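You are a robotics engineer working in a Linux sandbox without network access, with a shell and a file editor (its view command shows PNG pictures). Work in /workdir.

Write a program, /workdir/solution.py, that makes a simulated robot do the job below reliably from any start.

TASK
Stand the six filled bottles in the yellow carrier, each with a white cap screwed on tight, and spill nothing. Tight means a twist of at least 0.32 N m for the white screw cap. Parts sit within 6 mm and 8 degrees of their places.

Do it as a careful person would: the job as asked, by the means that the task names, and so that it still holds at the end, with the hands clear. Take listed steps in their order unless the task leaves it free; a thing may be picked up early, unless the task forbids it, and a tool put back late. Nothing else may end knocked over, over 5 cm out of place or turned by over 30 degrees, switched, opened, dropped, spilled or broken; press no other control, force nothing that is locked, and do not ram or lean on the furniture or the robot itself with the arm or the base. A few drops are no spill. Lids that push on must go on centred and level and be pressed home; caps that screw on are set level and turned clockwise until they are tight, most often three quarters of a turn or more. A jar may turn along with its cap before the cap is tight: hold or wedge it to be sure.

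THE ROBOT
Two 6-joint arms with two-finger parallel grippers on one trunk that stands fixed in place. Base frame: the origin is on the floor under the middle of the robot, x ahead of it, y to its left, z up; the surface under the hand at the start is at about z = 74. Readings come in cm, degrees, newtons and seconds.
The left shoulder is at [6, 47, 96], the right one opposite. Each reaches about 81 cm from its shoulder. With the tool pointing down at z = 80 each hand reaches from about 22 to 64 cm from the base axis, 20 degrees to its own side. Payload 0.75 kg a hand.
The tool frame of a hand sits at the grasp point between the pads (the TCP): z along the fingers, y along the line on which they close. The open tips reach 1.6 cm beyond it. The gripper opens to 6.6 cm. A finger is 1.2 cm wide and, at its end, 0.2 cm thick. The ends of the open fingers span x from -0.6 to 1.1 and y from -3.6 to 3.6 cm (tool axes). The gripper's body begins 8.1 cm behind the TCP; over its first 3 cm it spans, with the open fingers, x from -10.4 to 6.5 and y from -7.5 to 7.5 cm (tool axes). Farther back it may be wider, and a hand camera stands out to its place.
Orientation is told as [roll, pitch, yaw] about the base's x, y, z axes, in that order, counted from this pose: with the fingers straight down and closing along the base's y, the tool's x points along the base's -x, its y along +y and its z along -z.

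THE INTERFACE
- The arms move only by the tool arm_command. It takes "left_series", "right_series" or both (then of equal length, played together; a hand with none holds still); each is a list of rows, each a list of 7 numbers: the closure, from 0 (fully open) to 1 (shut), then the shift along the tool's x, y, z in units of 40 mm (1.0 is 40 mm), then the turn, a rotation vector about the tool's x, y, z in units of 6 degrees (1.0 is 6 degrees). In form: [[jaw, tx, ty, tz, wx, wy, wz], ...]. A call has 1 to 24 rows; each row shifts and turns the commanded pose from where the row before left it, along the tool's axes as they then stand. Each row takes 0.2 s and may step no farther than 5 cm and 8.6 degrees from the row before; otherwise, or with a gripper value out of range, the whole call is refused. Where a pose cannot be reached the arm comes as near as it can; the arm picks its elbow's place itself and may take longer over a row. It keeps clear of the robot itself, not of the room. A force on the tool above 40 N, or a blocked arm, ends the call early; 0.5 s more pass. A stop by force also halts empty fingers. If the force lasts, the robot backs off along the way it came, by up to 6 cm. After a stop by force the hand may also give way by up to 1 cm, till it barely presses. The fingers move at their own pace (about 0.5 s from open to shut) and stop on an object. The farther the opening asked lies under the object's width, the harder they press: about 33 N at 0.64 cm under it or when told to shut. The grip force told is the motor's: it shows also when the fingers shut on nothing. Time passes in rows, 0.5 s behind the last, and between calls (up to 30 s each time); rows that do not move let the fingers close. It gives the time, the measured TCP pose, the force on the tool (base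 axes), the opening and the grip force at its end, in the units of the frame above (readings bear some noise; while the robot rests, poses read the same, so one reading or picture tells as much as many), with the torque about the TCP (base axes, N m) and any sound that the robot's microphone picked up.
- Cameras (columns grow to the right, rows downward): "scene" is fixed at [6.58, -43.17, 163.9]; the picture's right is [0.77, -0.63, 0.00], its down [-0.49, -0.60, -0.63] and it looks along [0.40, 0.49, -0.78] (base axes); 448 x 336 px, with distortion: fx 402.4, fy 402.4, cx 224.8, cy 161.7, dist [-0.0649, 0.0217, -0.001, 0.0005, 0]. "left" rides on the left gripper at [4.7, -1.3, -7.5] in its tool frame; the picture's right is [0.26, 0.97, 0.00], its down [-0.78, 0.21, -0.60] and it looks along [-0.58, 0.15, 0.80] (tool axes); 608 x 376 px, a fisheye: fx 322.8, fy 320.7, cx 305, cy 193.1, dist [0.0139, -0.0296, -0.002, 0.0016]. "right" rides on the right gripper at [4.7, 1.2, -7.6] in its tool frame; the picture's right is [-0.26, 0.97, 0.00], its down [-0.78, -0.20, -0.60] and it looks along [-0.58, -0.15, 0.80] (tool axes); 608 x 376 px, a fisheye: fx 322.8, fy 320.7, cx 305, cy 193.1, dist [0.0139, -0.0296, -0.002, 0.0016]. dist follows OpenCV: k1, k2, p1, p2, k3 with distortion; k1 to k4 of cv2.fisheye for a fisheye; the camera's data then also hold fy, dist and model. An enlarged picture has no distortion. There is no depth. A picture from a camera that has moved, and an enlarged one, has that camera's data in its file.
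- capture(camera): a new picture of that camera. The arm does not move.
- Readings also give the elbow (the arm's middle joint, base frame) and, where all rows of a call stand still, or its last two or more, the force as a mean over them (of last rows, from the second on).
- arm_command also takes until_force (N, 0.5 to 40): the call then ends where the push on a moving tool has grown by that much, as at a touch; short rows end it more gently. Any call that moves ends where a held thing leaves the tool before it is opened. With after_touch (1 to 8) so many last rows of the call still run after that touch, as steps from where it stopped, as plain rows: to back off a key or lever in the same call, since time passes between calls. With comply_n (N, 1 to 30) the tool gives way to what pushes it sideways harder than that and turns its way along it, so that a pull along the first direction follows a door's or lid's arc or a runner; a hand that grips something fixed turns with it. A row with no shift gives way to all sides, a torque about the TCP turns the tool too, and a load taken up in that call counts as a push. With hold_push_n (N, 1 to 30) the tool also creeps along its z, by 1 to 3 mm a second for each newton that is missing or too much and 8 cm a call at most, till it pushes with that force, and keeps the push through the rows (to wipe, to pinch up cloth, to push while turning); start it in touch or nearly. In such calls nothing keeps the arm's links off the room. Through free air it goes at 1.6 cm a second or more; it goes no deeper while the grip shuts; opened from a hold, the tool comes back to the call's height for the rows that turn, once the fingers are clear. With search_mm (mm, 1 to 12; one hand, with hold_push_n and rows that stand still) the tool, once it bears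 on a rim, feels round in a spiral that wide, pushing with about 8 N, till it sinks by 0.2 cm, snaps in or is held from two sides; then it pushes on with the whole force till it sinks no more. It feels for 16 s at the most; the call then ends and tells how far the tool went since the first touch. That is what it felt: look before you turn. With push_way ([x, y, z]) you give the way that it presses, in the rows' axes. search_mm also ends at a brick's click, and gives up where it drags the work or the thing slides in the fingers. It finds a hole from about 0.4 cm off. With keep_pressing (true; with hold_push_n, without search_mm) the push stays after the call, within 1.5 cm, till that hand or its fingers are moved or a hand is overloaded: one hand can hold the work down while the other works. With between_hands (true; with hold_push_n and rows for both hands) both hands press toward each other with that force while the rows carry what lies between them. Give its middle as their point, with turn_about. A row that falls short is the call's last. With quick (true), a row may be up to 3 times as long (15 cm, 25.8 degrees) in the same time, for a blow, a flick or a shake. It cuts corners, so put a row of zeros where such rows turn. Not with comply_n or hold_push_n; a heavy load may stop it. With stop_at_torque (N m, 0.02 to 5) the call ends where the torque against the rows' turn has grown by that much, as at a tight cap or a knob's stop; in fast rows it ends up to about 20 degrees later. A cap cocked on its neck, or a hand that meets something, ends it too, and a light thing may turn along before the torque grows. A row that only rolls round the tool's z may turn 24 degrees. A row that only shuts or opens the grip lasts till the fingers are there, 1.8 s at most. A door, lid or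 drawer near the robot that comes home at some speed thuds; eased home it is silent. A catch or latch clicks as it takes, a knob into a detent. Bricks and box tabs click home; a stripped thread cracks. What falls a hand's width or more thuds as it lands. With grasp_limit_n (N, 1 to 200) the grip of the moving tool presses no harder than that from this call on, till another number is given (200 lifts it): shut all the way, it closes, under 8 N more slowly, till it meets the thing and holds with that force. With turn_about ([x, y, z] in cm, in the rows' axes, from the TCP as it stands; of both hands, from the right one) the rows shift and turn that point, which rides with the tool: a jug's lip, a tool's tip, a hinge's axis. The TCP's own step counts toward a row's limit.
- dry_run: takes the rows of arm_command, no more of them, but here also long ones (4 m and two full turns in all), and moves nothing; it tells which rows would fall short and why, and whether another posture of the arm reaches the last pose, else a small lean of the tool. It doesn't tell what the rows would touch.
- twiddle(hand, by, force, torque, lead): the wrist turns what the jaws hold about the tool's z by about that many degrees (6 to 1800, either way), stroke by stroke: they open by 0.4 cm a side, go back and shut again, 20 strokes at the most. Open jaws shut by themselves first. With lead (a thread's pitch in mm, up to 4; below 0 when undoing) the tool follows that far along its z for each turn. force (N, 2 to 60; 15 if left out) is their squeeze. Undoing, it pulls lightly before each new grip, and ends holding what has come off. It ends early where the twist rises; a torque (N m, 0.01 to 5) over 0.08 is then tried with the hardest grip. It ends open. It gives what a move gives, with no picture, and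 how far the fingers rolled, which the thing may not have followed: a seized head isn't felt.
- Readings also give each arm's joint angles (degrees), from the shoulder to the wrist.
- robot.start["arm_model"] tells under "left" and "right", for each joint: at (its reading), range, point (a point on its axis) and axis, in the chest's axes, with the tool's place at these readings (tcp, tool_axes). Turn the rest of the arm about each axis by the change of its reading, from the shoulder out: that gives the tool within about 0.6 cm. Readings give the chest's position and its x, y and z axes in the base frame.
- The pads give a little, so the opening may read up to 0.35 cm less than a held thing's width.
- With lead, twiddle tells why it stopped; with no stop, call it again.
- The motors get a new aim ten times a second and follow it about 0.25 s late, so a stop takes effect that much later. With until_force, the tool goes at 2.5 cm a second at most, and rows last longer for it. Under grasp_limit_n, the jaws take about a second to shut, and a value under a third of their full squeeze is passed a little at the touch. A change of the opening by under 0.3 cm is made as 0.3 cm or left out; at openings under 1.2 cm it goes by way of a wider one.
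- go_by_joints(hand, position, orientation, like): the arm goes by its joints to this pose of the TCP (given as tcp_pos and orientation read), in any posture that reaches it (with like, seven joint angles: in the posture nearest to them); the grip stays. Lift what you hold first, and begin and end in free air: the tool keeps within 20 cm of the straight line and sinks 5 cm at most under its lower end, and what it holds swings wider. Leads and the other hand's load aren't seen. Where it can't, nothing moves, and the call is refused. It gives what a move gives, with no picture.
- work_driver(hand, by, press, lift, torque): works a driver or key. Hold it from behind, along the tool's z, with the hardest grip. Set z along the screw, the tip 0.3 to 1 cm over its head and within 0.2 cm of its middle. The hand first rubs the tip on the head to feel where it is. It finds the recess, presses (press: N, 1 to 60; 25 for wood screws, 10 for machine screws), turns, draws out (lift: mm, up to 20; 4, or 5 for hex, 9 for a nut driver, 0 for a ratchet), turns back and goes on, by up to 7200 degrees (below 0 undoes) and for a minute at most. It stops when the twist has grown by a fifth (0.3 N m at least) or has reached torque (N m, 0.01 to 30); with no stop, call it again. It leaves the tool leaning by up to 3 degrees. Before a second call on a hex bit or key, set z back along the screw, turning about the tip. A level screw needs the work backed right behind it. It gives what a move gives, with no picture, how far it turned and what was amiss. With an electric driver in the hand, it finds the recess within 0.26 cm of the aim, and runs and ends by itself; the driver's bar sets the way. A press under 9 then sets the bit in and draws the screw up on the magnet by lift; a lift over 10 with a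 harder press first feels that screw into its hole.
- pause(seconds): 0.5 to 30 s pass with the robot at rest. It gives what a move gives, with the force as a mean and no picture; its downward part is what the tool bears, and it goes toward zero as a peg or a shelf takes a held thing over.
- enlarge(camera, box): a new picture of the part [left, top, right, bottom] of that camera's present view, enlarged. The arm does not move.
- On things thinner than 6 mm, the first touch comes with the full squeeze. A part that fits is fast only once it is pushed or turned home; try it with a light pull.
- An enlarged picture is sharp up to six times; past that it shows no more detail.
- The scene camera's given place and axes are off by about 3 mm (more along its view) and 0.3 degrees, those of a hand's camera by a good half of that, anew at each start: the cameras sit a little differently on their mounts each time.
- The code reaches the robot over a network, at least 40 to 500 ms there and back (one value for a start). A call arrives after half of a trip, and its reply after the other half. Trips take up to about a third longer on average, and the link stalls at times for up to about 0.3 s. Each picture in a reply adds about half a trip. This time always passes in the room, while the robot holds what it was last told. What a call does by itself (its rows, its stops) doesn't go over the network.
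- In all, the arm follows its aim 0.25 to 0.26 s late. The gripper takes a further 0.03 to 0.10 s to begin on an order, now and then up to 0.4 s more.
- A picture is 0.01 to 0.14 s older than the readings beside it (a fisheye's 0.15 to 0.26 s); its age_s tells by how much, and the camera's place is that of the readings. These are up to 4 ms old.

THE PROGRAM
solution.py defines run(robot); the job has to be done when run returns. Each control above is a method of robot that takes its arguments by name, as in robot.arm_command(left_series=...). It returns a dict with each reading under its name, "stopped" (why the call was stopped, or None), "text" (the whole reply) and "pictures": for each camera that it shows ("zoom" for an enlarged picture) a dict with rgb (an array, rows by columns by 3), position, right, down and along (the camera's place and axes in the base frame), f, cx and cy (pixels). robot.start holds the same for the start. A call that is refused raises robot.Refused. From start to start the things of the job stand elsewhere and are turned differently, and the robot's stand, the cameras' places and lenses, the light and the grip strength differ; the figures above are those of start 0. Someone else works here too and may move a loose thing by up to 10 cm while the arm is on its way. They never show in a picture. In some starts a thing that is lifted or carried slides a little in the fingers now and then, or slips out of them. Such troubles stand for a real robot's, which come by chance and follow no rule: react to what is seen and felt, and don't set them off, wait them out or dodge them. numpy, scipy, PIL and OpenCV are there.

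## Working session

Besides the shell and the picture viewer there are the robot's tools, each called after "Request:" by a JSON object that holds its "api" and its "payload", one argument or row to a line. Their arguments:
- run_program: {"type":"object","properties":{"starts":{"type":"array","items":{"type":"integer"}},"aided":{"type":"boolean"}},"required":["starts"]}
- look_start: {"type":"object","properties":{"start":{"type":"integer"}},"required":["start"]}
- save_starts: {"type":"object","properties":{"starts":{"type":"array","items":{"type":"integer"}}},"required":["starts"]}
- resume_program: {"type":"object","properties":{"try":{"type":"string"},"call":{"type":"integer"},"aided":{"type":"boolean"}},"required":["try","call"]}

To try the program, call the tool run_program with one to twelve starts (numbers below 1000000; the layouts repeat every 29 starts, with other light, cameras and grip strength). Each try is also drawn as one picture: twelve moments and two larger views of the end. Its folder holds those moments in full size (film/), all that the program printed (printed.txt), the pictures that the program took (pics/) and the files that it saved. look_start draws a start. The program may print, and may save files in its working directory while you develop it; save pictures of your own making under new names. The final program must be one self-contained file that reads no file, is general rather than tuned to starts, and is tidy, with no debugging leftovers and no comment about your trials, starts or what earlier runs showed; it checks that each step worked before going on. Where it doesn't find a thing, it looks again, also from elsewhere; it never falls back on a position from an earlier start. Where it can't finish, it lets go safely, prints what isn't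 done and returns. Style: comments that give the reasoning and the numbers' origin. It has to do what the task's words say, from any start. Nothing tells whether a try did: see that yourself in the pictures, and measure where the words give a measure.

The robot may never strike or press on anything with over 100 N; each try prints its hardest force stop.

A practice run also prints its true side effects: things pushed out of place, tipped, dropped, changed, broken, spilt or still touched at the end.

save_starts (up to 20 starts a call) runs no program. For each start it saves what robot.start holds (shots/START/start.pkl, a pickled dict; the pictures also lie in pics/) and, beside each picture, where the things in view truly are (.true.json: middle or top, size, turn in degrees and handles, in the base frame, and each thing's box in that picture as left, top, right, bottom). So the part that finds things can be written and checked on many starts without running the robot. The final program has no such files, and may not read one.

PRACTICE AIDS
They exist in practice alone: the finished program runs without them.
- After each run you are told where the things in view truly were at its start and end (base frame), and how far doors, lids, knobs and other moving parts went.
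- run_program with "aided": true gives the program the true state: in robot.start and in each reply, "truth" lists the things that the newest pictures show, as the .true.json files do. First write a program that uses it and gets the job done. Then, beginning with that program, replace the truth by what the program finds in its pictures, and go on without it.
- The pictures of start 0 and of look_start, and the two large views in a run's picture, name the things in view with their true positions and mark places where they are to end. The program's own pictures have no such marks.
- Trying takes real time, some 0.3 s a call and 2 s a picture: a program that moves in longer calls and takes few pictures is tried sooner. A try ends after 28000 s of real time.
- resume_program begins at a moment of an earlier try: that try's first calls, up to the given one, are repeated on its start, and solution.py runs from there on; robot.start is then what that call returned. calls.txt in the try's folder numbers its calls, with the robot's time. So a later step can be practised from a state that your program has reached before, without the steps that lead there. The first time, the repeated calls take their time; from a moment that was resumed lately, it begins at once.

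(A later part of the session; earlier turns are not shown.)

```bash
cd /workdir; grep -v "sweep\|look_from\|calibrate" runs/012_start3/log.txt | cut -c1-270 | sed 's/  */ /g' | head -130
```

```text
 3.6 #1 glide.follow.send r 15 p [ 30.17 -40.48 122.26] z [ 0.34 0.1 -0.93] q [ 15. -26.1 85.3 0.2 99.9 15.2] F [ 1.3 -0.1 2. ] Tz -0.02 0.02 gap 6.6 0.0 3s
 6.1 #2 glide.follow.send l 9 p [ 30.16 40.14 122.17] z [ 0.34 -0.09 -0.94] q [ 16. -25.9 85.3 -0.2 100. 15.9] F [ 2.4 -0.6 1.4] Tz 0.02 -0.03 gap 6.6 0.0 2s
 9.5 #3 glide.follow.send r 14 p [ 28.5 -3.9 106.73] z [ 0.19 0.03 -0.98] q [66.3 22.2 58.5 -9.4 93.2 39.3] F [-0.9 -2.2 -1. ] Tz -0.01 0.02 gap 6.6 0.0 3s
 13.6 #6 glide.follow.send r 10 p [ 30.11 4.01 109.95] z [ 0.44 0.25 -0.86] q [ 71.6 28.2 47.3 -20. 81.3 108.7] F [-1.3 -2.6 -1.6] Tz -0.03 -0.02 gap 6.6 0.1 2s
 20.5 #9 glide.follow.send r 24 p [ 27.38 2.86 109.09] z [ 0.77 0.09 -0.63] q [ 82.9 25.7 61.8 -49.7 80.6 -58.2] F [-0.3 3.3 -0.1] Tz 0.07 -0.01 gap 6.6 0.2 5s
 23.4 #10 glide.follow.send r 11 p [ 25.7 3.02 110.29] z [ 0.88 0.1 -0.47] q [ 87.4 24.9 67.2 -62.3 80.8 -127.7] F [0.1 3.9 2.1] Tz 0.05 -0.02 gap 6.6 0.0 3s
 30.2 #13 glide.follow.send r 24 p [ 28.12 -10.84 106.52] z [ 0.24 0.46 -0.85] q [ 57.5 -7.1 102.7 2.9 53.2 -16.3] F [2.7 1.8 1.3] Tz 0.0 0.01 gap 6.6 0.1 5s
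 34.9 #14 glide.follow.send r 20 p [ 30.15 -21.06 111.78] z [ 0.45 0.79 -0.42] q [ 33.7 -33.1 131.3 54.2 30.5 73.1] F [1.8 0.5 0.6] Tz 0.04 0.03 gap 6.6 0.1 4s
 41.0 #17 glide.follow.send r 20 p [ 43.25 -15.39 108.29] z [-0.14 0.22 -0.96] q [ 34.1 28.5 45.9 15.9 104.6 -15.7] F [-3.1 -1.7 -2.1] Tz -0.01 0.02 gap 6.6 0.0 4s
 47.0 #20 glide.follow.send r 20 p [ 32.28 -25.2 110.06] z [ 0.74 0.38 -0.56] q [ 51.2 -33.2 129.3 -35.7 35.9 -90.3] F [1.3 0.2 0.5] Tz -0.02 0.03 gap 6.6 0.0 4s
 53.9 #23 glide.follow.send r 24 p [ 40.82 -27.67 104.95] z [ 0.35 0.39 -0.85] q [ 22.5 -10.4 109.3 16.5 53. 26.9] F [-1.3 -0.5 -1.2] Tz -0.04 -0.01 gap 6.6 0.0 5s
 58.8 #24 glide.follow.send r 21 p [ 52.48 -32.59 109.27] z [ 0.32 0.8 -0.51] q [ -2.3 9.1 91.1 61.3 68.2 129.8] F [-1.5 -0.9 -0.1] Tz -0.08 0.0 gap 6.6 0.1 4s
 65.7 #27 glide.follow.send r 24 p [ 37.39 -35.6 115.75] z [ 0.05 0.34 -0.94] q [ 8.6 -7.9 82.5 19.5 98.6 -7.7] F [ 1.1 0.2 -1.3] Tz -0.01 -0.02 gap 6.6 0.0 5s
 68.2 #28 glide.follow.send r 9 p [ 32.74 -39.47 118.98] z [ 0.07 0.09 -0.99] q [ 12.7 -14. 79.9 4.5 108.7 -55.6] F [-0.4 0. -2. ] Tz 0.02 0.03 gap 6.6 0.1 2s
 72.2 #31 glide.follow.send r 10 p [ 27.44 -19.04 118.69] z [ 0.04 -0.01 -1. ] q [ 53.7 3.7 60.4 -2.2 114.8 46.3] F [-1.5 -2.3 -2.4] Tz 0.03 0.0 gap 6.6 0.1 2s
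 75.3 #34 glide.follow.send r 5 p [ 35.67 -14.56 113.31] z [-0.04 0.02 -1. ] q [ 46.5 21.7 45.6 2.7 113.6 68.6] F [-2.4 -2.3 -2.1] Tz 0.02 0.01 gap 6.6 0.0 1s
 79.4 #37 glide.follow.send r 10 p [ 29.99 -40.71 121.98] z [ 0.35 0.09 -0.93] q [ 14.5 -26.8 86.5 0.3 99.4 15. ] F [0.7 0. 2.2] Tz -0.06 0.02 gap 6.6 0.2 2s
 82.8 #38 glide.follow.send l 14 p [ 29.02 4.3 106.98] z [ 0.21 -0.02 -0.98] q [ 66.1 21.8 58.9 -10.9 93.2 42. ] F [-1.1 2.6 -0.7] Tz 0.02 -0.04 gap 6.6 0.1 3s
 87.0 #41 glide.follow.send l 10 p [ 29.32 -3.59 109.09] z [ 0.39 -0.23 -0.89] q [ 71.2 28.1 47.9 -16.9 83.1 114.9] F [-1.4 3.8 -1.5] Tz -0.02 0.0 gap 6.6 0.1 2s
 93.9 #44 glide.follow.send l 24 p [ 27.14 -2.33 108.87] z [ 0.75 -0.04 -0.66] q [ 82.7 26.9 59.2 -47.7 84.6 -56.2] F [ 0.4 -3.5 -0.1] Tz -0.01 0.03 gap 6.6 0.1 4s
 96.8 #45 glide.follow.send l 11 p [ 25.4 -2.61 110.18] z [ 0.87 -0.05 -0.49] q [ 87.6 26.4 64. -60.4 84.9 -127.7] F [ 0.5 -5.2 1. ] Tz -0.03 -0.02 gap 6.6 0.0 3s
 103.7 #48 glide.follow.send l 24 p [ 28.67 11.3 106.69] z [ 0.26 -0.42 -0.87] q [ 57.2 -6.6 101.3 1. 55.6 -13.5] F [ 1.5 -2.5 1. ] Tz -0.02 -0.02 gap 6.6 0.1 4s
 108.4 #49 glide.follow.send l 20 p [ 29.96 21.13 111.37] z [ 0.43 -0.78 -0.45] q [ 33.6 -32.8 130.5 50.3 32.5 77.4] F [1.2 0.2 1.2] Tz -0.08 -0.04 gap 6.6 0.0 4s
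 114.7 #52 glide.follow.send l 20 p [ 43.08 15.42 108.05] z [-0.15 -0.2 -0.97] q [ 34.4 28.9 45.6 15.3 105.5 -12.5] F [-3.4 3.2 -1.6] Tz 0.02 -0.05 gap 6.6 0.1 3s
 120.8 #55 glide.follow.send l 20 p [ 32.18 25.49 109.8 ] z [ 0.74 -0.34 -0.58] q [ 52.1 -32.8 128.5 -36.4 39.1 -89.1] F [ 1.6 -1.2 0.6] Tz 0.05 -0.01 gap 6.6 0.1 4s
 127.8 #58 glide.follow.send l 24 p [ 41. 27.83 105.02] z [ 0.33 -0.38 -0.87] q [ 22.2 -9.3 107.4 15.8 55.7 30.4] F [-1.7 0.2 -1.1] Tz -0.01 0.01 gap 6.6 0.1 5s
 132.5 #59 glide.follow.send l 20 p [ 52.46 32.83 109.01] z [ 0.3 -0.79 -0.54] q [ -2.3 9.6 89.8 58.9 69.4 129.4] F [-2.6 0. -0.2] Tz 0.04 -0.01 gap 6.6 0.1 4s
 139.4 #62 glide.follow.send l 24 p [ 37.68 36.14 115.5 ] z [ 0.04 -0.31 -0.95] q [ 8.6 -7. 81.6 17.7 99.6 -5.9] F [ 0.8 -1.3 -1.3] Tz 0.02 0.04 gap 6.6 0.1 5s
 141.9 #63 glide.follow.send l 9 p [ 32.82 39.95 119. ] z [ 0.06 -0.06 -1. ] q [ 12.7 -13.1 78.8 3. 110.3 -52.5] F [ 0.7 1.3 -1.7] Tz 0.0 -0.01 gap 6.6 0.0 2s
 145.9 #66 glide.follow.send l 10 p [ 27.3 19.33 118.46] z [ 0.04 0.02 -1. ] q [ 53.8 3.2 61.6 -2.8 114.8 53.5] F [-0.2 2.1 -1.1] Tz -0.03 0.01 gap 6.6 0.0 2s
 149.0 #69 glide.follow.send l 5 p [ 35.59 15.28 113.45] z [-0.01 -0. -1. ] q [ 46.7 19.3 49. 0.5 111.8 75.6] F [-1.2 2.5 -1.4] Tz 0.01 0.0 gap 6.6 0.1 1s
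 153.1 #72 glide.follow.send l 10 p [ 29.98 40.73 122.68] z [ 0.35 -0.09 -0.93] q [ 14.8 -26.1 84.3 -0.2 100.9 14.8] F [ 1.7 -1.6 1.9] Tz 0.01 -0.06 gap 6.6 0.0 2s
 153.1 #72 CAL right [-0.482, 0.511, -0.854, 0.416, -0.413, -3.474, 0.041, -0.078, 0.091, -0.023, -0.077, -0.206, -0.125, -0.088, -0.008]
 153.1 #72 CAL left [0.069, 0.225, -0.036, 0.534, -3.29, 0.058, -0.04, 0.077, 0.3, 0.159, 0.262, 0.441, -0.073, 0.02, -0.031]
 153.1 #72 STOCK [50.53 0.77 75. 0. 0. -0.31] bottles [[52.5, 18.5, 98.4], [33.5, 1.1, 98.4], [55.9, 28.8, 98.4], [55.5, -16.7, 98.4], [45.4, -19.2, 98.4], [52.4, -26.3, 98.4]] capped 0 filled [] caps [[34.9, -12.1, 76.4], [31.2, -23.6, 76.4], [31.0, 26.7, 76
 153.1 #72 >> step
 153.1 #72 >> carry [33.5 1.1 98.4] [33. -6.2 98.4]
 172.8 #73 glide.follow.send r 18 p [ 28.94 -1.95 105.22] z [ 0.66 0.43 -0.62] q [ 75.6 5.2 100. -49.7 44.3 76.6] F [-0.1 0.1 0.8] Tz -0.11 -0.03 gap 6.6 0.0 16s
 173.8 #74 open.rest.send r 1 p [ 29.05 -1.96 105.13] z [ 0.66 0.42 -0.62] q [ 75.6 5.4 100.2 -50.7 44.2 77.7] F [ 0.4 -0.4 0.9] Tz -0.08 -0.04 gap 4.99 0.0 1s
 175.1 #75 glide.follow.send r 3 p [ 29.23 -1.54 101.8 ] z [ 0.66 0.38 -0.65] q [ 75.6 9.2 100.3 -51.2 44.3 77.3] F [-0.3 -2.5 0.2] Tz 0.04 -0.01 gap 4.99 0.0 1s
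 176.2 #77 LOOK 20 _run_code.carry.approach right
 176.2 #77 CHECK [0.95 1. 1. 0.98 0.93 0.92] [0.81 0.22 0.63 1. 0.78 0.48]
 176.2 #77 FIT _run_module_as_main._run_code.carry BOTTLE [33.61 1.13 98.4 0. 0. 0. ] moved [0.09 0.07 0. 0. 0. 0. ] sup [0.49] bottle [33.53 1.07 86.7 ] top 98.4 tilt 0 yaw -154.0
 178.2 #78 line.follow.send r 5 p [33.32 1.09 98.55] z [ 0.67 0.38 -0.64] q [ 71.5 17.9 94.7 -54.1 39.4 79.3] F [-1. -2.3 -0.7] Tz -0.04 -0.02 gap 4.99 0.1 2s
 179.0 #79 line.follow.send r 1 p [33.21 0.99 98.16] z [ 0.66 0.39 -0.64] q [ 71.4 17.7 95.7 -54.6 38.3 79.9] F [ 1.2 2.6 -0.7] Tz -0.03 0.04 gap 4.99 0.0 1s
 181.1 #80 shut.rest.send r 2 {'grasp_limit_n': 17} p [33.27 0.93 98.22] z [ 0.66 0.39 -0.64] q [ 71.2 17.5 95.9 -54.6 37.9 79.6] F [1.3 2.2 0.3] Tz -0.07 -0.01 gap 2.44 17.3 4s
 182.8 #81 line.follow.send r 5 p [ 33.06 0.63 100.24] z [ 0.65 0.36 -0.67] q [ 71.4 16.3 92.6 -47.9 42.6 72.2] F [ 1.1 0.3 -7.3] Tz 0.07 -0.01 gap 2.42 17.0 4s
 183.6 #82 line.follow.send r 1 p [ 33.16 0.94 100.77] z [ 0.66 0.39 -0.64] q [ 71.4 15.9 93.1 -50.2 41.1 74.5] F [ 1.9 4.3 -6.3] Tz -0.07 0.03 gap 2.42 16.5 2s
 185.9 #83 carry.follow.send r 8 p [ 32.46 -6.35 100.86] z [ 0.69 0.35 -0.64] q [ 69.9 4.5 109.1 -55.6 39.8 82.2] F [ 1.1 3.3 -4.6] Tz 0.02 0.03 gap 2.42 17.1 4s
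 187.2 #84 line.follow.send r 3 p [32.54 -6.48 99.43] z [ 0.69 0.34 -0.64] q [ 69.9 5.6 110.7 -58.8 38.7 86.4] F [-1.7 -0.3 -3.6] Tz -0.09 0.02 gap 2.42 16.1 2s
 189.0 #85 line.follow.send r 6 p [32.92 -6.2 98.23] z [ 0.69 0.36 -0.62] q [ 69.4 7. 111.9 -62.9 36.1 90.4] F [0.1 0.8 5.9] Tz -0.07 -0.01 gap 2.42 16.5 4s
 190.3 #86 open.rest.send r 1 p [32.84 -6.33 97.87] z [ 0.69 0.35 -0.63] q [ 69.4 7.1 112.2 -62.8 36.1 90.3] F [-1.5 0.4 0.6] Tz -0.05 -0.03 gap 5.02 0.0 3s
 191.7 #87 line.follow.send r 4 p [ 28.72 -8.52 101.64] z [ 0.69 0.35 -0.63] q [ 74.7 -1.9 115.8 -57.7 42.9 86.9] F [ 1.2 3.3 -1. ] Tz 0.03 0.02 gap 5.02 0.2 1s
 191.7 #88 TRUTH carried bottle [33.19 -5.93 86.7 ] top 98.4 tilt 0 yaw -156.0 | ew cap [ 34.96 -12.04 75.7 ] top 76.3 tilt 0 yaw -126.0
 196.2 #89 glide.follow.send r 18 p [ 30.87 -40.34 122.82] z [ 0.35 0.1 -0.93] q [ 15.5 -25.3 84.3 -0.1 100.4 15.4] F [ 0.7 0.7 -0.3] Tz -0.04 0.0 gap 5.02 0.1 4s
 196.2 #89 >> cap_bottle
 196.2 #89 >> take_cap [ 30.1 -17.9 76.4]
 200.3 #90 glide.follow.send r 17 p [ 30.66 -17.39 105.74] z [ 0.35 0.42 -0.84] q [ 50.7 -15.6 113.9 0. 49.2 -72. ] F [ 0.2 -0.2 0.5] Tz 0.0 -0.01 gap 5.02 0.0 4s
 201.3 #91 open.rest.send r 1 p [ 30.7 -17.43 105.67] z [ 0.35 0.42 -0.84] q [ 50.7 -15.6 114. -0.2 49.1 -71.9] F [-0.3 0.1 1.1] Tz -0.02 0.02 gap 4.63 0.1 1s
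 202.5 #93 LOOK 21 cap_bottle.take_cap.approach right
 202.5 #93 CHECK [1. 1. 0.91] [0.7 0.52 1. ]
 205.5 #94 glide.follow.send r 11 p [ 30.05 -17.73 83.19] z [ 0. 0.01 -1. ] q [ 51.1 17.6 113.5 -0.1 49. -71.4] F [-0.4 -0.2 0.1] Tz 0.0 0.01 gap 4.63 0.0 3s
 206.7 #96 LOOK 22 cap_bottle.take_cap.approach right
 206.7 #96 CHECK [] []
 206.7 #96 FIT _run_code.cap_bottle.take_cap CAP [ 30.12 -17.93 76.35 0. 0. 0. ] moved [0.01 0.01 0. 0. 0. 0. ] sup [0.86] ew cap [ 30.13 -17.91 75.7 ] top 76.3 tilt 0 yaw -169.0
 208.4 #97 line.follow.send r 4 p [ 30.11 -17.86 78.2 ] z [-0. 0. -1.] q [ 50.9 24.6 114.5 -0. 41.8 -71.6] F [-0.1 0.9 0.9] Tz 0.01 0.01 gap 4.63 0.0 2s
 209.4 #98 line.follow.send r 2 p [ 30.1 -17.93 76.9 ] z [-0. 0. -1.] q [ 50.9 26.4 114.8 -0.3 39.6 -71.6] F [-0.1 0.8 1.3] Tz -0.07 0.01 gap 4.63 0.1 1s
 210.7 #99 shut.rest.send r 2 {'grasp_limit_n': 200} p [ 30.04 -17.97 76.8 ] z [ 0. -0. -1.] q [ 51. 26.5 114.9 -0.5 39.4 -71.2] F [1.3 0.8 5.4] Tz -0.05 -0.01 gap 3.04 28.0 3s
 212.7 #100 line.follow.send r 7 p [ 30.16 -17.82 82.81] z [-0. -0. -1.] q [ 51. 18.5 112.9 -0.4 49.6 -71.7] F [-0.6 0.6 -1.2] Tz 0.05 0.01 gap 3.04 28.2 4s
 216.6 #101 glide.follow.send r 16 p [ 30.23 -40.8 122.48] z [ 0.35 0.1 -0.93] q [ 14.5 -27. 86.3 0.4 99.9 -150.1] F [-0.5 -0.1 -1.6] Tz 0.02 0.0 gap 3.04 28.7 6s
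 216.6 #101 >> hold [33. -6.2 98.4]
 219.8 #102 glide.follow.send l 13 p [ 23.93 6.16 108.96] z [ 0.11 -0.18 -0.98] q [67.1 9. 74.1 -2.5 87.9 -2.2] F [-0.9 2.3 -0.7] Tz 0.02 0.01 gap 6.6 0.1 5s
 221.0 #104 CHECK [0.96 1. 1. 1. 1. 0.96] [0.96 0.41 0.85 1. 1. 1. ]
 221.0 #104 FIT _run_code.cap_bottle.hold BOTTLE [33.15 -6.05 98.4 0. 0. 0. ] moved [0.18 0.18 0. 0. 0. 0. ] sup [0.53] bottle [33.19 -5.93 86.7 ] top 98.4 tilt 0 yaw -156.0
 226.1 #105 glide.follow.send l 20 p [ 33.18 1.48 112. ] z [-0.15 -0.99 0.04] q [ 40.5 13.2 102.3 107. 66.2 -141.3] F [0.2 0.3 1.5] Tz -0.06 0.0 gap 6.6 0.1 7s
 226.9 #106 open.rest.send l 1 p [ 33.18 1.48 111.97] z [-0.15 -0.99 0.04] q [ 40.5 13.2 102.3 107. 66.2 -141.4] F [0.4 0.1 0.6] Tz -0.08 -0.02 gap 6.6 0.1 1s
 228.1 #108 LOOK 24 cap_bottle.hold.approach left
 228.1 #108 CHECK [] []
 231.0 #109 glide.follow.send l 10 p [33.75 -0.81 89.69] z [-0.17 -0.97 -0.17] q [ 42.3 37.8 102.4 109.1 65.5 -142.6] F [-0.1 0.6 0.9] Tz -0.08 0.0 gap 6.6 0.1 4s
 232.2 #111 LOOK 25 cap_bottle.hold.approach left
 232.2 #111 CHECK [0.68 0.89 0.91 0.97] [0.56 0.7 0.67 0.56]
 232.2 #111 FIT _run_code.cap_bottle.hold BOTTLE [33.28 -5.84 98.4 0. 0. 0. ] moved [0.13 0.22 0. 0. 0. 0. ] sup [0.33] bottle [33.19 -5.93 86.7 ] top 98.4 tilt 0 yaw -156.0
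 233.3 #112 line.follow.send l 1 p [34.49 -0.09 89.64] z [-0.17 -0.97 -0.17] q [ 41. 37.9 102.4 108.1 66.1 -142.2] F [ 0.7 -0.7 -2.7] Tz 0.06 -0.01 gap 6.6 0.1 2s
 235.2 #113 line.follow.send l 6 p [33.22 -5.74 88.98] z [-0.18 -0.97 -0.17] q [ 47.3 42.8 93.5 111.1 61.2 -139.5] F [-2.3 1.7 1.6] Tz -0.02 -0.05 gap 6.6 0.1 3s
 237.0 #114 shut.rest.send l 2 {'grasp_limit_n': 17} p [33.25 -5.9 89.04] z [-0.17 -0.97 -0.17] q [ 47.4 42.8 93.3 111.3 60.9 -139.1] F [-2.6 2.6 1.9] Tz 0.05 -0.03 gap 5.02 16.0 6s
 237.0 #115 TRUTH held bottle [33.29 -6.03 86.7 ] top 98.4 tilt 0 yaw -156.0 | ew cap [ 34.96 -12.04 75.7 ] top 76.3 tilt 0 yaw -126.0
 237.0 #115 >> set_cap
 240.7 #116 glide.follow.send r 14 p [ 31.86 -6.6 103.51] z [-0.02 -0.01 -1. ] q [ 57.8 25.8 58.5 0. 97.7 -145.8] F [-1.6 -3.1 -1.7] Tz -0.01 0.0 gap 3.04 27.0 12s
 241.5 #117 line.follow.send r 1 p [ 31.63 -6.67 104.26] z [-0. 0. -1.] q [ 58.1 24.4 59.3 -0.2 97. -145.7] F [2.6 3.5 1.5] Tz 0.02 0.01 gap 3.04 27.9 3s
 242.7 #119 LOOK 26 _run_code.cap_bottle.set_cap right
 242.7 #119 FIT _run_code.cap_bottle.set_cap NECK [32.65 -6.15 98.41 0. 0. 0. ] moved [-0.63 -0.31 0.01 0. 0. 0. ] sup [0.35] bottle [33.29 -6.03 86.7 ] top 98.4 tilt 0 yaw -156.0
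 242.7 #119 FIT _run_code.cap_bottle.set_cap HELD_CAP [ 31.63 -6.62 103.8 0. 0. 0. ] moved [0.05 0.05 0.04 0. 0. 0. ] sup [0.7] ew cap [ 31.69 -6.62 103.1 ] top 103.8 tilt 0 yaw -88.0
 244.4 #120 line.follow.send r 3 p [ 32.62 -6.3 101.98] z [ 0.01 0.01 -1. ] q [ 57.4 25.7 61.7 -0.5 93. -146. ] F [-0.1 0.4 1.4] Tz 0.01 -0.02 gap 3.04 27.9 5s
 245.7 #121 line.follow.send r 3 p [ 32.63 -6.23 100.79] z [-0. -0. -1.] q [ 57.5 26.2 63. -0.5 91.7 -146. ] F [ 0.1 -0.3 1.4] Tz -0.01 0.02 gap 3.04 27.9 4s
 246.9 #122 line.follow.send r 3 p [ 32.64 -6.14 100.21] z [ 0. 0. -1.] q [ 57.5 26.2 64.2 -0.4 90.3 -146.1] F [2. 1.8 1.7] Tz -0.01 -0.04 gap 3.04 27.7 5s
 249.2 #123 set_cap.rest.send r 8 {'hold_push_n': 5} p [ 32.64 -6.14 100.22] z [ 0.01 0.01 -1. ] q [ 57.5 25.7 65. -0.4 89.4 -146.1] F [1.5 3.3 6.3] Tz -0.02 0.06 gap 3.04 28.0 8s
 250.6 #124 line.follow.send r 4 p [ 32.52 -6.22 102.47] z [-0.01 -0.01 -1. ] q [ 57.5 26.6 59.1 -0.3 95.5 -146. ] F [-1.6 -3.1 -1.7] Tz -0.02 -0.03 gap 3.04 27.9 5s
 252.1 #125 glide.follow.send r 4 p [ 30.91 -6.76 104.35] z [-0. -0.01 -1. ] q [ 58.9 23.6 60.5 -0.5 97. -144.8] F [2.9 3.7 1.2] Tz 0.01 0.01 gap 3.04 28.2 5s
 252.9 #126 line.follow.send r 1 p [ 30.91 -7.16 104.4 ] z [-0. -0. -1.] q [ 58.5 22.6 61.9 -0.3 96.4 -144.7] F [2.7 3. 0.8] Tz 0.01 -0.02 gap 3.04 28.4 3s
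 254.1 #128 LOOK 27 _run_code.cap_bottle.set_cap right
 254.1 #128 FIT _run_code.cap_bottle.set_cap NECK [32.91 -6.09 98.4 0. 0. 0. ] moved [ 0.26 0.05 -0.01 0. 0. 0. ] sup [0.63] bottle [33.29 -6.13 86.7 ] top 98.4 tilt 0 yaw -156.0
 254.1 #128 FIT _run_code.cap_bottle.set_cap HELD_CAP [ 30.94 -7.15 104. 0. 0. 0. ] moved [0.04 0.03 0.05 0. 0. 0. ] sup [0.97] ew cap [ 30.98 -7.12 103.3 ] top 104.0 tilt 0 yaw -88.0
 255.8 #129 line.follow.send r 4 p [ 32.92 -6.29 101.78] z [-0. -0. -1.] q [ 57.1 26.5 60.6 -0.4 93.7 -146.1] F [-1.7 -2.4 -1.8] Tz 0.02 0.02 gap 3.04 28.3 5s
 257.1 #130 line.follow.send r 3 p [ 32.94 -6.04 100.91] z [ 0. -0. -1.] q [ 57.3 26.9 61.7 -0.6 92.1 -146.4] F [-0.4 1.4 1.9] Tz 0.01 -0.01 gap 3.04 27.6 4s
 257.9 #131 line.follow.send r 1 p [ 32.81 -6.1 100.41] z [-0.01 -0. -1. ] q [ 57.2 26.8 62.9 -0.2 91.3 -146.5] F [2. 3.9 0. ] Tz 0.0 0.0 gap 3.04 28.2 3s
 258.8 #132 line.follow.send r 1 p [ 32.92 -6.22 100.84] z [ 0. -0. -1.] q [ 57.2 26.6 62.3 -0.6 92. -146.2] F [ 0.1 1.1 -1.4] Tz -0.02 -0.01 gap 3.04 28.0 3s
 259.7 #133 line.follow.send r 1 p [ 32.93 -6.18 100.87] z [ 0. -0. -1.] q [ 57.2 26.6 62.3 -0.6 91.9 -146.2] F [ 1.7 1.8 -0.2] Tz -0.01 0.01 gap 3.04 27.7 3s
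 260.9 #134 line.follow.send r 3 p [ 32.93 -5.96 100.42] z [ 0. 0.01 -1. ] q [ 57.3 26.6 63.2 -0.3 90.5 -146.1] F [2.3 3. 0.8] Tz -0.01 0.0 gap 3.04 27.9 4s
 263.2 #135 set_cap.rest.send r 8 {'hold_push_n': 5} p [ 32.93 -6.02 100.21] z [ 0.01 0.02 -1. ] q [ 57.2 25.9 64.8 -0.3 88.9 -146.2] F [2. 2.7 5.6] Tz 0.04 0.0 gap 3.04 28.0 7s
 264.4 #136 line.follow.send r 3 p [ 32.91 -6.07 102.33] z [-0.01 -0.01 -1. ] q [ 57.2 27.6 57.9 -0.3 95.9 -146.1] F [-1.4 -3.1 -1. ] Tz 0.02 0.02 gap 3.04 28.4 4s
 265.9 #137 glide.follow.send r 4 p [ 31.01 -6.67 104.4 ] z [-0. -0. -1.] q [ 58.8 23.8 60. -0.5 97.2 -145.1] F [2.9 3.2 0.2] Tz 0.03 0.01 gap 3.04 28.7 5s
 266.7 #138 line.follow.send r 1 p [ 31.19 -7.08 104.43] z [-0.01 -0. -1. ] q [ 58.3 23.2 60.9 -0.3 96.9 -145.1] F [1.7 4.4 1.8] Tz -0.03 -0.01 gap 3.04 27.7 3s
 267.9 #140 LOOK 28 _run_code.cap_bottle.set_cap right
 267.9 #140 FIT _run_code.cap_bottle.set_cap NECK [32.92 -6.13 98.39 0. 0. 0. ] moved [ 0.02 -0.04 -0.01 0. 0. 0. ] sup [0.52] bottle [33.29 -6.13 86.7 ] top 98.4 tilt 0 yaw -156.0
 267.9 #140 FIT _run_code.cap_bottle.set_cap HELD_CAP [ 31.19 -7.11 103.95 0. 0. 0. ] moved [0.03 0.03 0.04 0. 0. 0. ] sup [0.89] ew cap [ 31.18 -7.12 103.3 ] top 104.0 tilt 0 yaw -88.0
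 269.6 #141 line.follow.send r 4 p [ 32.95 -6.45 101.9 ] z [-0. 0. -1.] q [ 56.9 26.2 60.9 -0.3 93.7 -146.4] F [-1. -2.6 -0.3] Tz -0.03 -0.02 gap 3.04 27.5 5s
 270.9 #142 line.follow.send r 3 p [ 32.85 -6.11 100.86] z [ 0. 0. -1.] q [ 57.3 26.6 62.3 -0.5 91.8 -146.5] F [0.5 0.6 1.7] Tz -0.04 -0.01 gap 3.04 28.0 4s
 272.1 #143 line.follow.send r 3 p [ 32.88 -6.03 100.21] z [ 0. 0. -1.] q [ 57.4 26.6 63.6 -0.5 90.3 -146.1] F [ 1.6 1.5 10. ] Tz 0.0 -0.02 gap 3.04 27.8 4s
 274.4 #144 set_cap.rest.send r 8 {'hold_push_n': 5} p [ 32.89 -6.05 100.21] z [ 0. 0. -1.] q [ 57.3 26.6 63.5 -0.5 90.4 -146.2] F [0.6 1.4 8.6] Tz -0.01 0.06 gap 3.04 27.9 7s
 275.6 #145 line.follow.send r 3 p [ 32.77 -6.26 102.93] z [-0. -0. -1.] q [ 57.3 26.7 58.2 -0.5 96. -146.2] F [-1.4 -2.7 -0.5] Tz 0.0 0.01 gap 3.04 27.7 4s
 275.6 #145 TROUBLE set_cap the cap does not go onto the neck
 281.3 #146 glide.follow.send r 24 p [ 33.72 -36.53 121.44] z [ 0.29 0.13 -0.95] q [ 20.6 -18.1 80.9 0.7 99.2 -10.6] F [1.1 1.1 1.4] Tz 0.0 0.0 gap 3.04 28.3 16s
 283.0 #147 glide.follow.send r 5 p [ 30.8 -40.63 122.81] z [ 0.35 0.11 -0.93] q [ 14.2 -25.8 84.8 0.8 100. 14.3] F [ 2. -0.3 2. ] Tz 0.05 -0.03 gap 3.04 28.3 6s
 284.1 #148 open.rest.send l 1 p [33.4 -5.92 88.91] z [-0.17 -0.97 -0.17] q [ 47.4 43.1 93.1 111.6 60.9 -139.6] F [ 0.8 -0.2 -0.7] Tz -0.06 0.02 gap 6.58 0.0 3s
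 285.7 #149 line.follow.send l 5 p [34.31 -0.01 90.05] z [-0.17 -0.97 -0.17] q [ 41. 37.1 103. 108.1 66.1 -141.9] F [ 1.9 -2.4 -1.8] Tz 0.08 0.0 gap 6.58 0.0 2s
 291.2 #150 glide.follow.send l 24 p [ 31.65 20.1 116.7 ] z [-0.1 -0.7 -0.7] q [ 24.9 -9.9 92.3 42.8 86.8 -47.3] F [ 0.1 -0.6 -0.9] Tz 0.05 -0.01 gap 6.58 0.0 7s
 294.2 #151 glide.follow.send l 12 p [ 31.2 40.31 122.72] z [ 0.4 -0.12 -0.91] q [ 13.9 -26.7 86.2 0.7 99.2 14.2] F [ 1. -0.1 -0.7] Tz -0.04 -0.03 gap 6.58 0.1 4s
 294.2 #151 TROUBLE cap_bottle the cap does not go onto the neck
 294.2 #151 TROUBLE step the cap does not go onto the neck
 295.3 #152 glide.follow.send r 2 p [ 31.5 -40.44 122.09] z [ 0.33 0.09 -0.94] q [ 14.8 -24.3 84.9 -0. 99.8 14.6] F [0. 0.1 1.4] Tz 0.02 -0.01 gap 3.04 27.8 1s
```

```bash
cd /workdir; ls; ls dev dev/src; wc -l dev/src/*.py dev/z_dev.py; cat dev/src/a_head.py
```

```text
dev
pics
runs
shots
solution.py
start0
dev:
a.png
b.png
build.sh
cal0.py
cal_1.pkl
cal_10.pkl
cal_13.pkl
cal_2.pkl
cal_22.pkl
cal_3.pkl
cal_4.pkl
cal_7.pkl
cal_8.pkl
cals.py
core0.py
core1.py
d1.py
e0.py
e1.py
e2.py
e3.py
e4.py
e5.py
e6.py
gen1.py
k0.py
lib0.py
m0.png
m1.png
m2.png
mk.sh
mont.py
p1.py
p2.py
p3.py
prof.npy
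prog.py
src
t1.py
t2.py
t3.py
t4.py
t5.py
t6.py
t7.py
t8.py
true0.pkl
true15.pkl
true18.pkl
true19.pkl
x1.py
x2.py
x3.py
x4.py
x5.py
x6.py
x7.py
z_dev.py

dev/src:
a_head.py
b_arm.py
c_vision.py
d_find.py
e_plan.py
f_job.py
   96 dev/src/a_head.py
  240 dev/src/b_arm.py
  288 dev/src/c_vision.py
   91 dev/src/d_find.py
  279 dev/src/e_plan.py
  446 dev/src/f_job.py
  102 dev/z_dev.py
 1542 total
"""Cap six filled bottles and stand them in the yellow carrier.

A cap can only be screwed on with the tool upright, and an upright tool does not reach as far as
the carrier. So each bottle is carried by its neck to a free spot in front of the carrier. There
one hand holds its waist while the other screws a cap on, and then it is lifted into a cell.

The joint readings are off by several degrees, so both arms are first calibrated on pictures of
the carrier. Every step is planned from what the cameras show and is checked afterwards; after a
step that went wrong the table is surveyed anew and the job goes on from what is found.

Units: cm, degrees, newtons, in the base frame unless a comment says otherwise.
"""
from collections import namedtuple
from itertools import permutations, product

import cv2
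import numpy as np
from scipy.interpolate import PchipInterpolator
from scipy.ndimage import map_coordinates
from scipy.sparse.csgraph import dijkstra
from scipy.spatial.transform import Rotation

X, Y, Z = np.eye(3)

# The things, as measured. Heights on a bottle count from its foot.
TABLE = 74.0
BOARD_SIZE = np.array([31.0, 62.0, 1.0])
BOARD_TOP = TABLE + BOARD_SIZE[2]
CARRIER_SIZE = np.array([14.9, 22.2, 9.2])
CELL_PITCH = 7.3
CELL_FLOOR = 0.5
BOTTLE_HEIGHT = 23.4
BOTTLE_RADIUS = 3.25
WAIST_HEIGHT = 13.8
CAP_RADIUS = 1.53
CAP_HEIGHT = 1.35
CAP_RISE = 0.35         # of a tight cap's top over the mouth


class Trouble(Exception):
    """A step did not work out, or cannot be done as things stand."""


# ---------------------------------------------------------------------------------- geometry

def turn(axis, degrees):
    """Rotation matrices about the x, y or z axis (0, 1, 2)."""
    angle = np.radians(degrees)
    i, j = (axis + 1) % 3, (axis + 2) % 3
    matrix = np.zeros(np.shape(angle) + (3, 3))
    matrix[..., axis, axis] = 1
    matrix[..., i, i] = matrix[..., j, j] = np.cos(angle)
    matrix[..., j, i] = np.sin(angle)
    matrix[..., i, j] = -np.sin(angle)
    return matrix


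def rotation(vector):
    return Rotation.from_rotvec(vector, degrees=True).as_matrix()


def rotation_vector(matrix):
    return Rotation.from_matrix(matrix).as_rotvec(degrees=True)


def inverse(matrix):
    return np.swapaxes(matrix, -1, -2)


def length(vectors):
    return np.linalg.norm(vectors, axis=-1)


def unit(vectors):
    return vectors / np.maximum(length(vectors), 1e-9)[..., None]


def bearing(vector):
    return np.degrees(np.arctan2(vector[..., 1], vector[..., 0]))


def between(start, end, steps):
    """Evenly spaced values from one step after start up to end."""
    start, end = np.asarray(start, float), np.asarray(end, float)
    return start + np.multiply.outer(np.arange(1, steps + 1) / steps, end - start)


def grid(*ranges):
    return np.stack(np.meshgrid(*ranges, indexing='ij'), -1).reshape(-1, len(ranges))


def tool_axes(azimuth, dip=90.0):
    """The tool pointing along azimuth and dip below the level, its fingers closing level."""
    return turn(2, azimuth) @ turn(1, 90.0 + np.asarray(dip))
```

```bash
cd /workdir; cat dev/src/b_arm.py
```

```text
# -------------------------------------------------------------------------------------- arms

# Links and joint ranges as in robot.start["arm_model"], without its third joint, which is fixed.
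SHOULDER = np.array([6.0, 47.0, 0.0])
UPPER_ARM = np.array([5.955, 0.0, 30.0])
FOREARM = 30.0
HAND = 19.97
JOINT_LOW = np.array([-175.0, -104, 2, -175, -105, -175])
JOINT_HIGH = np.array([175.0, 70, 178, 175, 126, 175])
FULL_GAP = 6.6
# Raised and off to the arm's own side, where it is out of the other arm's way.
PARKED = np.array([15.0, -25, 85, 0, 100, 15])

# A joint rests short of its command by its friction, on the side it came from, and sags under
# the arm's weight (degrees, from commands against readings).
FRICTION = np.array([0.14, 0.66, 0.28, 0.12, 0.13, 0.12])
SAG = np.array([0.0, 0.9, 0.3, 0.0, 0.0, 0.0])

# What the calibration may correct: six joint zeros, the shoulder's place, the camera's place and
# its turn. The spreads follow the errors that the robot's description admits to.
CALIBRATION_SPREAD = np.array([2.0, 1.5, 1.5, 4, 3, 3] + [0.7] * 3 + [0.18] * 3 + [0.2] * 3)


def camera_pose(picture):
    left, _, right = np.linalg.svd(np.array([picture[k] for k in ('right', 'down', 'along')], float).T)
    return np.array(picture['position'], float), left @ right


def usable(joints):
    """Inside the joint ranges, and neither stretched out nor with the wrist near straight."""
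    low = np.maximum(JOINT_LOW + 4, [-180, -180, 24, -180, 16, -180])
    return ((joints > low) & (joints < JOINT_HIGH - 4)).all(-1)


class Link:
    """The robot's controls, and the newest of its readings."""

    def __init__(self, robot):
        self.robot, self.readings = robot, dict(robot.start)

    def call(self, control, **arguments):
        try:
            reply = getattr(self.robot, control)(**arguments)
        except self.robot.Refused as refusal:
            raise Trouble(f'{control} was refused: {refusal}') from None
        self.readings.update(reply)
        return reply


class Arm:
    """Kinematics and motion of one arm. Joints are always given as the motors read them."""

    def __init__(self, link, name):
        self.link, self.name = link, name
        self.sign = 1 if name == 'right' else -1
        self.shoulder = np.array(link.readings['chest position']) + SHOULDER * [1, -self.sign, 1]
        self.calibration = np.zeros(15)
        self.jaw = 0.0
        self.came_from = np.zeros(6)
        position, axes = self.told_pose()
        eye, eye_axes = camera_pose(link.readings['pictures'][name])
        self.eye, self.eye_axes = axes.T @ (eye - position), axes.T @ eye_axes

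    def chain(self, joints, true=True):
        """TCP, tool axes, elbow and wrist: where they truly are, or where the robot believes."""
        q = joints + true * self.calibration[:6]
        axes = turn(2, self.sign * q[..., 0]) @ turn(1, q[..., 1])
        elbow = self.shoulder + true * self.calibration[6:9] + axes @ UPPER_ARM
        axes = axes @ turn(1, q[..., 2])
        wrist = elbow + FOREARM * axes[..., 2]
        axes = axes @ turn(2, self.sign * q[..., 3]) @ turn(1, q[..., 4]) @ turn(2, self.sign * q[..., 5])
        return wrist + HAND * axes[..., 2], axes, elbow, wrist

    def solve(self, position, axes, true=True):
        """The joints for a tool pose, elbow up and wrist bent forward; NaN if out of reach."""
        wrist = position - HAND * axes[..., 2] - self.shoulder - true * self.calibration[6:9]
        upper, crank = length(UPPER_ARM), np.arctan2(UPPER_ARM[0], UPPER_ARM[2])
        with np.errstate(invalid='ignore'):
            bend = np.arccos((length(wrist) ** 2 - upper ** 2 - FOREARM ** 2) / (2 * upper * FOREARM))
        q2 = np.degrees(np.arctan2(length(wrist[..., :2]), wrist[..., 2]) - crank
                        - np.arctan2(FOREARM * np.sin(bend), upper + FOREARM * np.cos(bend)))
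        q3 = np.degrees(bend + crank)
        rest = inverse(turn(2, bearing(wrist)) @ turn(1, q2 + q3)) @ axes
        q5 = np.degrees(np.arccos(np.clip(rest[..., 2, 2], -1, 1)))
        q4, q6 = bearing(rest[..., 2]), bearing(rest[..., 2, :] * [-1, 1, 1])
        joints = np.stack([self.sign * bearing(wrist), q2, q3, self.sign * q4, q5, self.sign * q6], -1)
        return joints - true * self.calibration[:6]

    def camera(self, joints):
        position, axes = self.chain(joints)[:2]
        return (position + axes @ (self.eye + self.calibration[9:12]),
                axes @ rotation(self.calibration[12:]) @ self.eye_axes)

    def aimed_at(self, eye, target, roll=0.0):
        """The joints that put the camera at eye with target in the gap between the open fingers."""
        along = unit(np.asarray(target, float) - eye)
        right = unit(np.cross(Z, along))
        # That gap lies 11 degrees above the middle of the picture.
        axes = np.stack([right, np.cross(along, right), along], -1) @ turn(2, roll) @ turn(0, -11.0)
        axes = axes @ self.eye_axes.T
        return self.solve(eye - axes @ self.eye, axes)

    def reading(self, what):
        return np.array(self.link.readings[f'{self.name}_{what}'], float)

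    def told_pose(self):
        axes = Rotation.from_euler('xyz', self.reading('orientation'), degrees=True).as_matrix()
        return self.reading('tcp_pos'), axes @ np.diag([-1.0, 1, -1])

    @property
    def joints(self):
        """The pose is told more finely than the joints are, so they are worked out from it."""
        coarse = np.delete(self.reading('joint angles'), 2)
        fine = self.solve(*self.told_pose(), true=False)
        return fine if np.abs(fine - coarse).max() < 0.5 else coarse

    @property
    def gap(self):
        return float(self.reading('finger_gap'))

    @property
    def holding(self):
        return self.jaw == 1 and self.gap > 2

    def pose(self):
        return self.chain(self.joints)[:2]

    def send(self, rows, **options):
        """Play rows (without the jaw) and tell why they were stopped, if they were."""
        for first in range(0, len(rows), 24):
            series = [[self.jaw] + [float(v) for v in row] for row in rows[first:first + 24]]
            stopped = self.link.call('arm_command', **{self.name + '_series': series}, **options)['stopped']
            if stopped:
                return stopped
        return None

    def follow(self, path, **options):
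        """Go through these joints, one row each, starting from where the arm has really got to.

        Rows are relative, so whatever lag the arm has now is carried along and so made up for.
        A joint that turns back must first cross its friction band, which is added here.
        """
        goal = self.joints
        commands = [goal + self.came_from * FRICTION - SAG]
        for joints in path:
            moves = np.abs(joints - goal) > 0.04
            self.came_from = np.where(moves, np.sign(joints - goal), self.came_from)
            goal = np.where(moves, joints, goal)
            commands.append(goal + self.came_from * FRICTION - SAG)
        position, axes = self.chain(np.array(commands), true=False)[:2]
        shifts = np.einsum('nji,nj->ni', axes[:-1], np.diff(position, axis=0))
        turns = rotation_vector(inverse(axes[:-1]) @ axes[1:])
        rows = []
        for shift, spin in zip(shifts, turns):
            parts = int(max(length(shift) / 4.8, length(spin) / 8.4)) + 1   # a row's limits
            rows += [np.r_[shift / 4, spin / 6] / parts] * parts
        stopped = self.send(rows, **options)
        if stopped:
            raise Trouble(f'the {self.name} arm was stopped: {stopped}')

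    def glide(self, *stations, step=4.0):
        """Go from station to station by the joints, at most step cm or twice as many degrees a row."""
        path, start = [], self.joints
        for joints in stations:
            position, axes = self.chain(np.vstack([start, between(start, joints, 12)]))[:2]
            turns = length(rotation_vector(inverse(axes[:-1]) @ axes[1:]))
            far = max(12 * length(np.diff(position, axis=0)).max(), 6 * turns.max(), np.abs(joints - start).max() / 3)
            if far > 0.1:
                path += [*between(start, joints, int(far / step) + 1), joints]   # a rest keeps the corner
            start = joints
        if path:
            self.follow(path)

    def straight(self, position, axes, step):
        """The joints along a straight line from here to a tool pose, step cm apart."""
        here, here_axes = self.pose()
        spin = rotation_vector(here_axes.T @ axes)
        steps = int(max(length(position - here), length(spin) / 3) / step) + 1
        path = self.solve(between(here, position, steps), here_axes @ rotation(between(0 * spin, spin, steps)))
        if not ((path > JOINT_LOW) & (path < JOINT_HIGH)).all():
            raise Trouble(f'the {self.name} arm does not reach {np.round(position, 1)}')
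        return path

    def line(self, position, axes, step=1.5, **options):
        self.follow(self.straight(position, axes, step), **options)

    def settle(self, position, axes, across=0.15, upward=0.2, point=(0, 0, 0)):
        """Correct the pose until point (tool frame) is that near to where it belongs."""
        for _ in range(6):
            here, here_axes = self.pose()
            error = here - position + (here_axes - axes) @ point
            tilt = length(rotation_vector(here_axes @ axes.T))
            if length(error[:2]) < across and abs(error[2]) < upward and tilt < 0.9:
                return
            self.line(position, axes)

    def rest(self, rows=1, **options):
        self.send(np.zeros((rows, 6)), **options)

    def open(self, gap=FULL_GAP):
        self.jaw = 1 - gap / FULL_GAP
        self.rest()

    def shut(self, force):
        self.jaw = 1.0
        self.rest(2, grasp_limit_n=force)


def box_points(low, high, spacing=1.8):
    """Points on the faces of a box."""
    points = grid(*[np.linspace(a, b, int((b - a) / spacing) + 2) for a, b in zip(low, high)])
    return points[(np.isclose(points, low) | np.isclose(points, high)).any(1)]


# The hand in the tool frame, from the robot's description and from pictures of it.
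# A finger's sections: z, its extent in x, and how thick it is.
FINGER_SECTIONS = np.array([(1.6, -0.4, 0.85, 0.25), (0.8, -0.6, 1.0, 0.5), (0, -0.8, 1.1, 0.8),
                            (-1, -1.3, 1.4, 1.3), (-2, -1.8, 1.8, 1.8), (-3.2, -2.3, 2.3, 2.2),
                            (-4.5, -2.8, 2.8, 2.5), (-6, -2.8, 2.8, 2.5), (-7.5, -2.8, 2.8, 2.5)])
HAND_BODY = np.vstack([box_points((-3.2, -7.5, -10.3), (3.2, 7.5, -8.1), 2.3),      # rail
                       box_points((-11.2, -2.3, -14.3), (-3.3, 2.3, -10.0), 2.4),   # motor
                       box_points((4.5, -2.6, -9.5), (6.7, 2.6, -7.3), 2.3)])       # camera
LINK_RADIUS = 4.5


def finger_points(gap, side):
    return np.array([[(x, side * (gap / 2 + y), z) for x in (low, (low + high) / 2, high) for y in (0, thick)]
                     for z, low, high, thick in FINGER_SECTIONS])



def body(arm, joints, gap):
    """Hand and forearm as balls: their middles and radii. The fingers' points come first."""
    position, axes, elbow, wrist = arm.chain(joints)
    hand = np.vstack([finger_points(gap, -1).reshape(-1, 3), finger_points(gap, 1).reshape(-1, 3), HAND_BODY])
    links = np.concatenate([between(position - 11 * axes[..., 2], wrist, 3), between(wrist, elbow, 7)])
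    return (np.concatenate([position[..., None, :] + hand @ inverse(axes), np.moveaxis(links, 0, -2)], -2),
            np.r_[np.zeros(len(hand)), np.full(len(links), LINK_RADIUS)])
```

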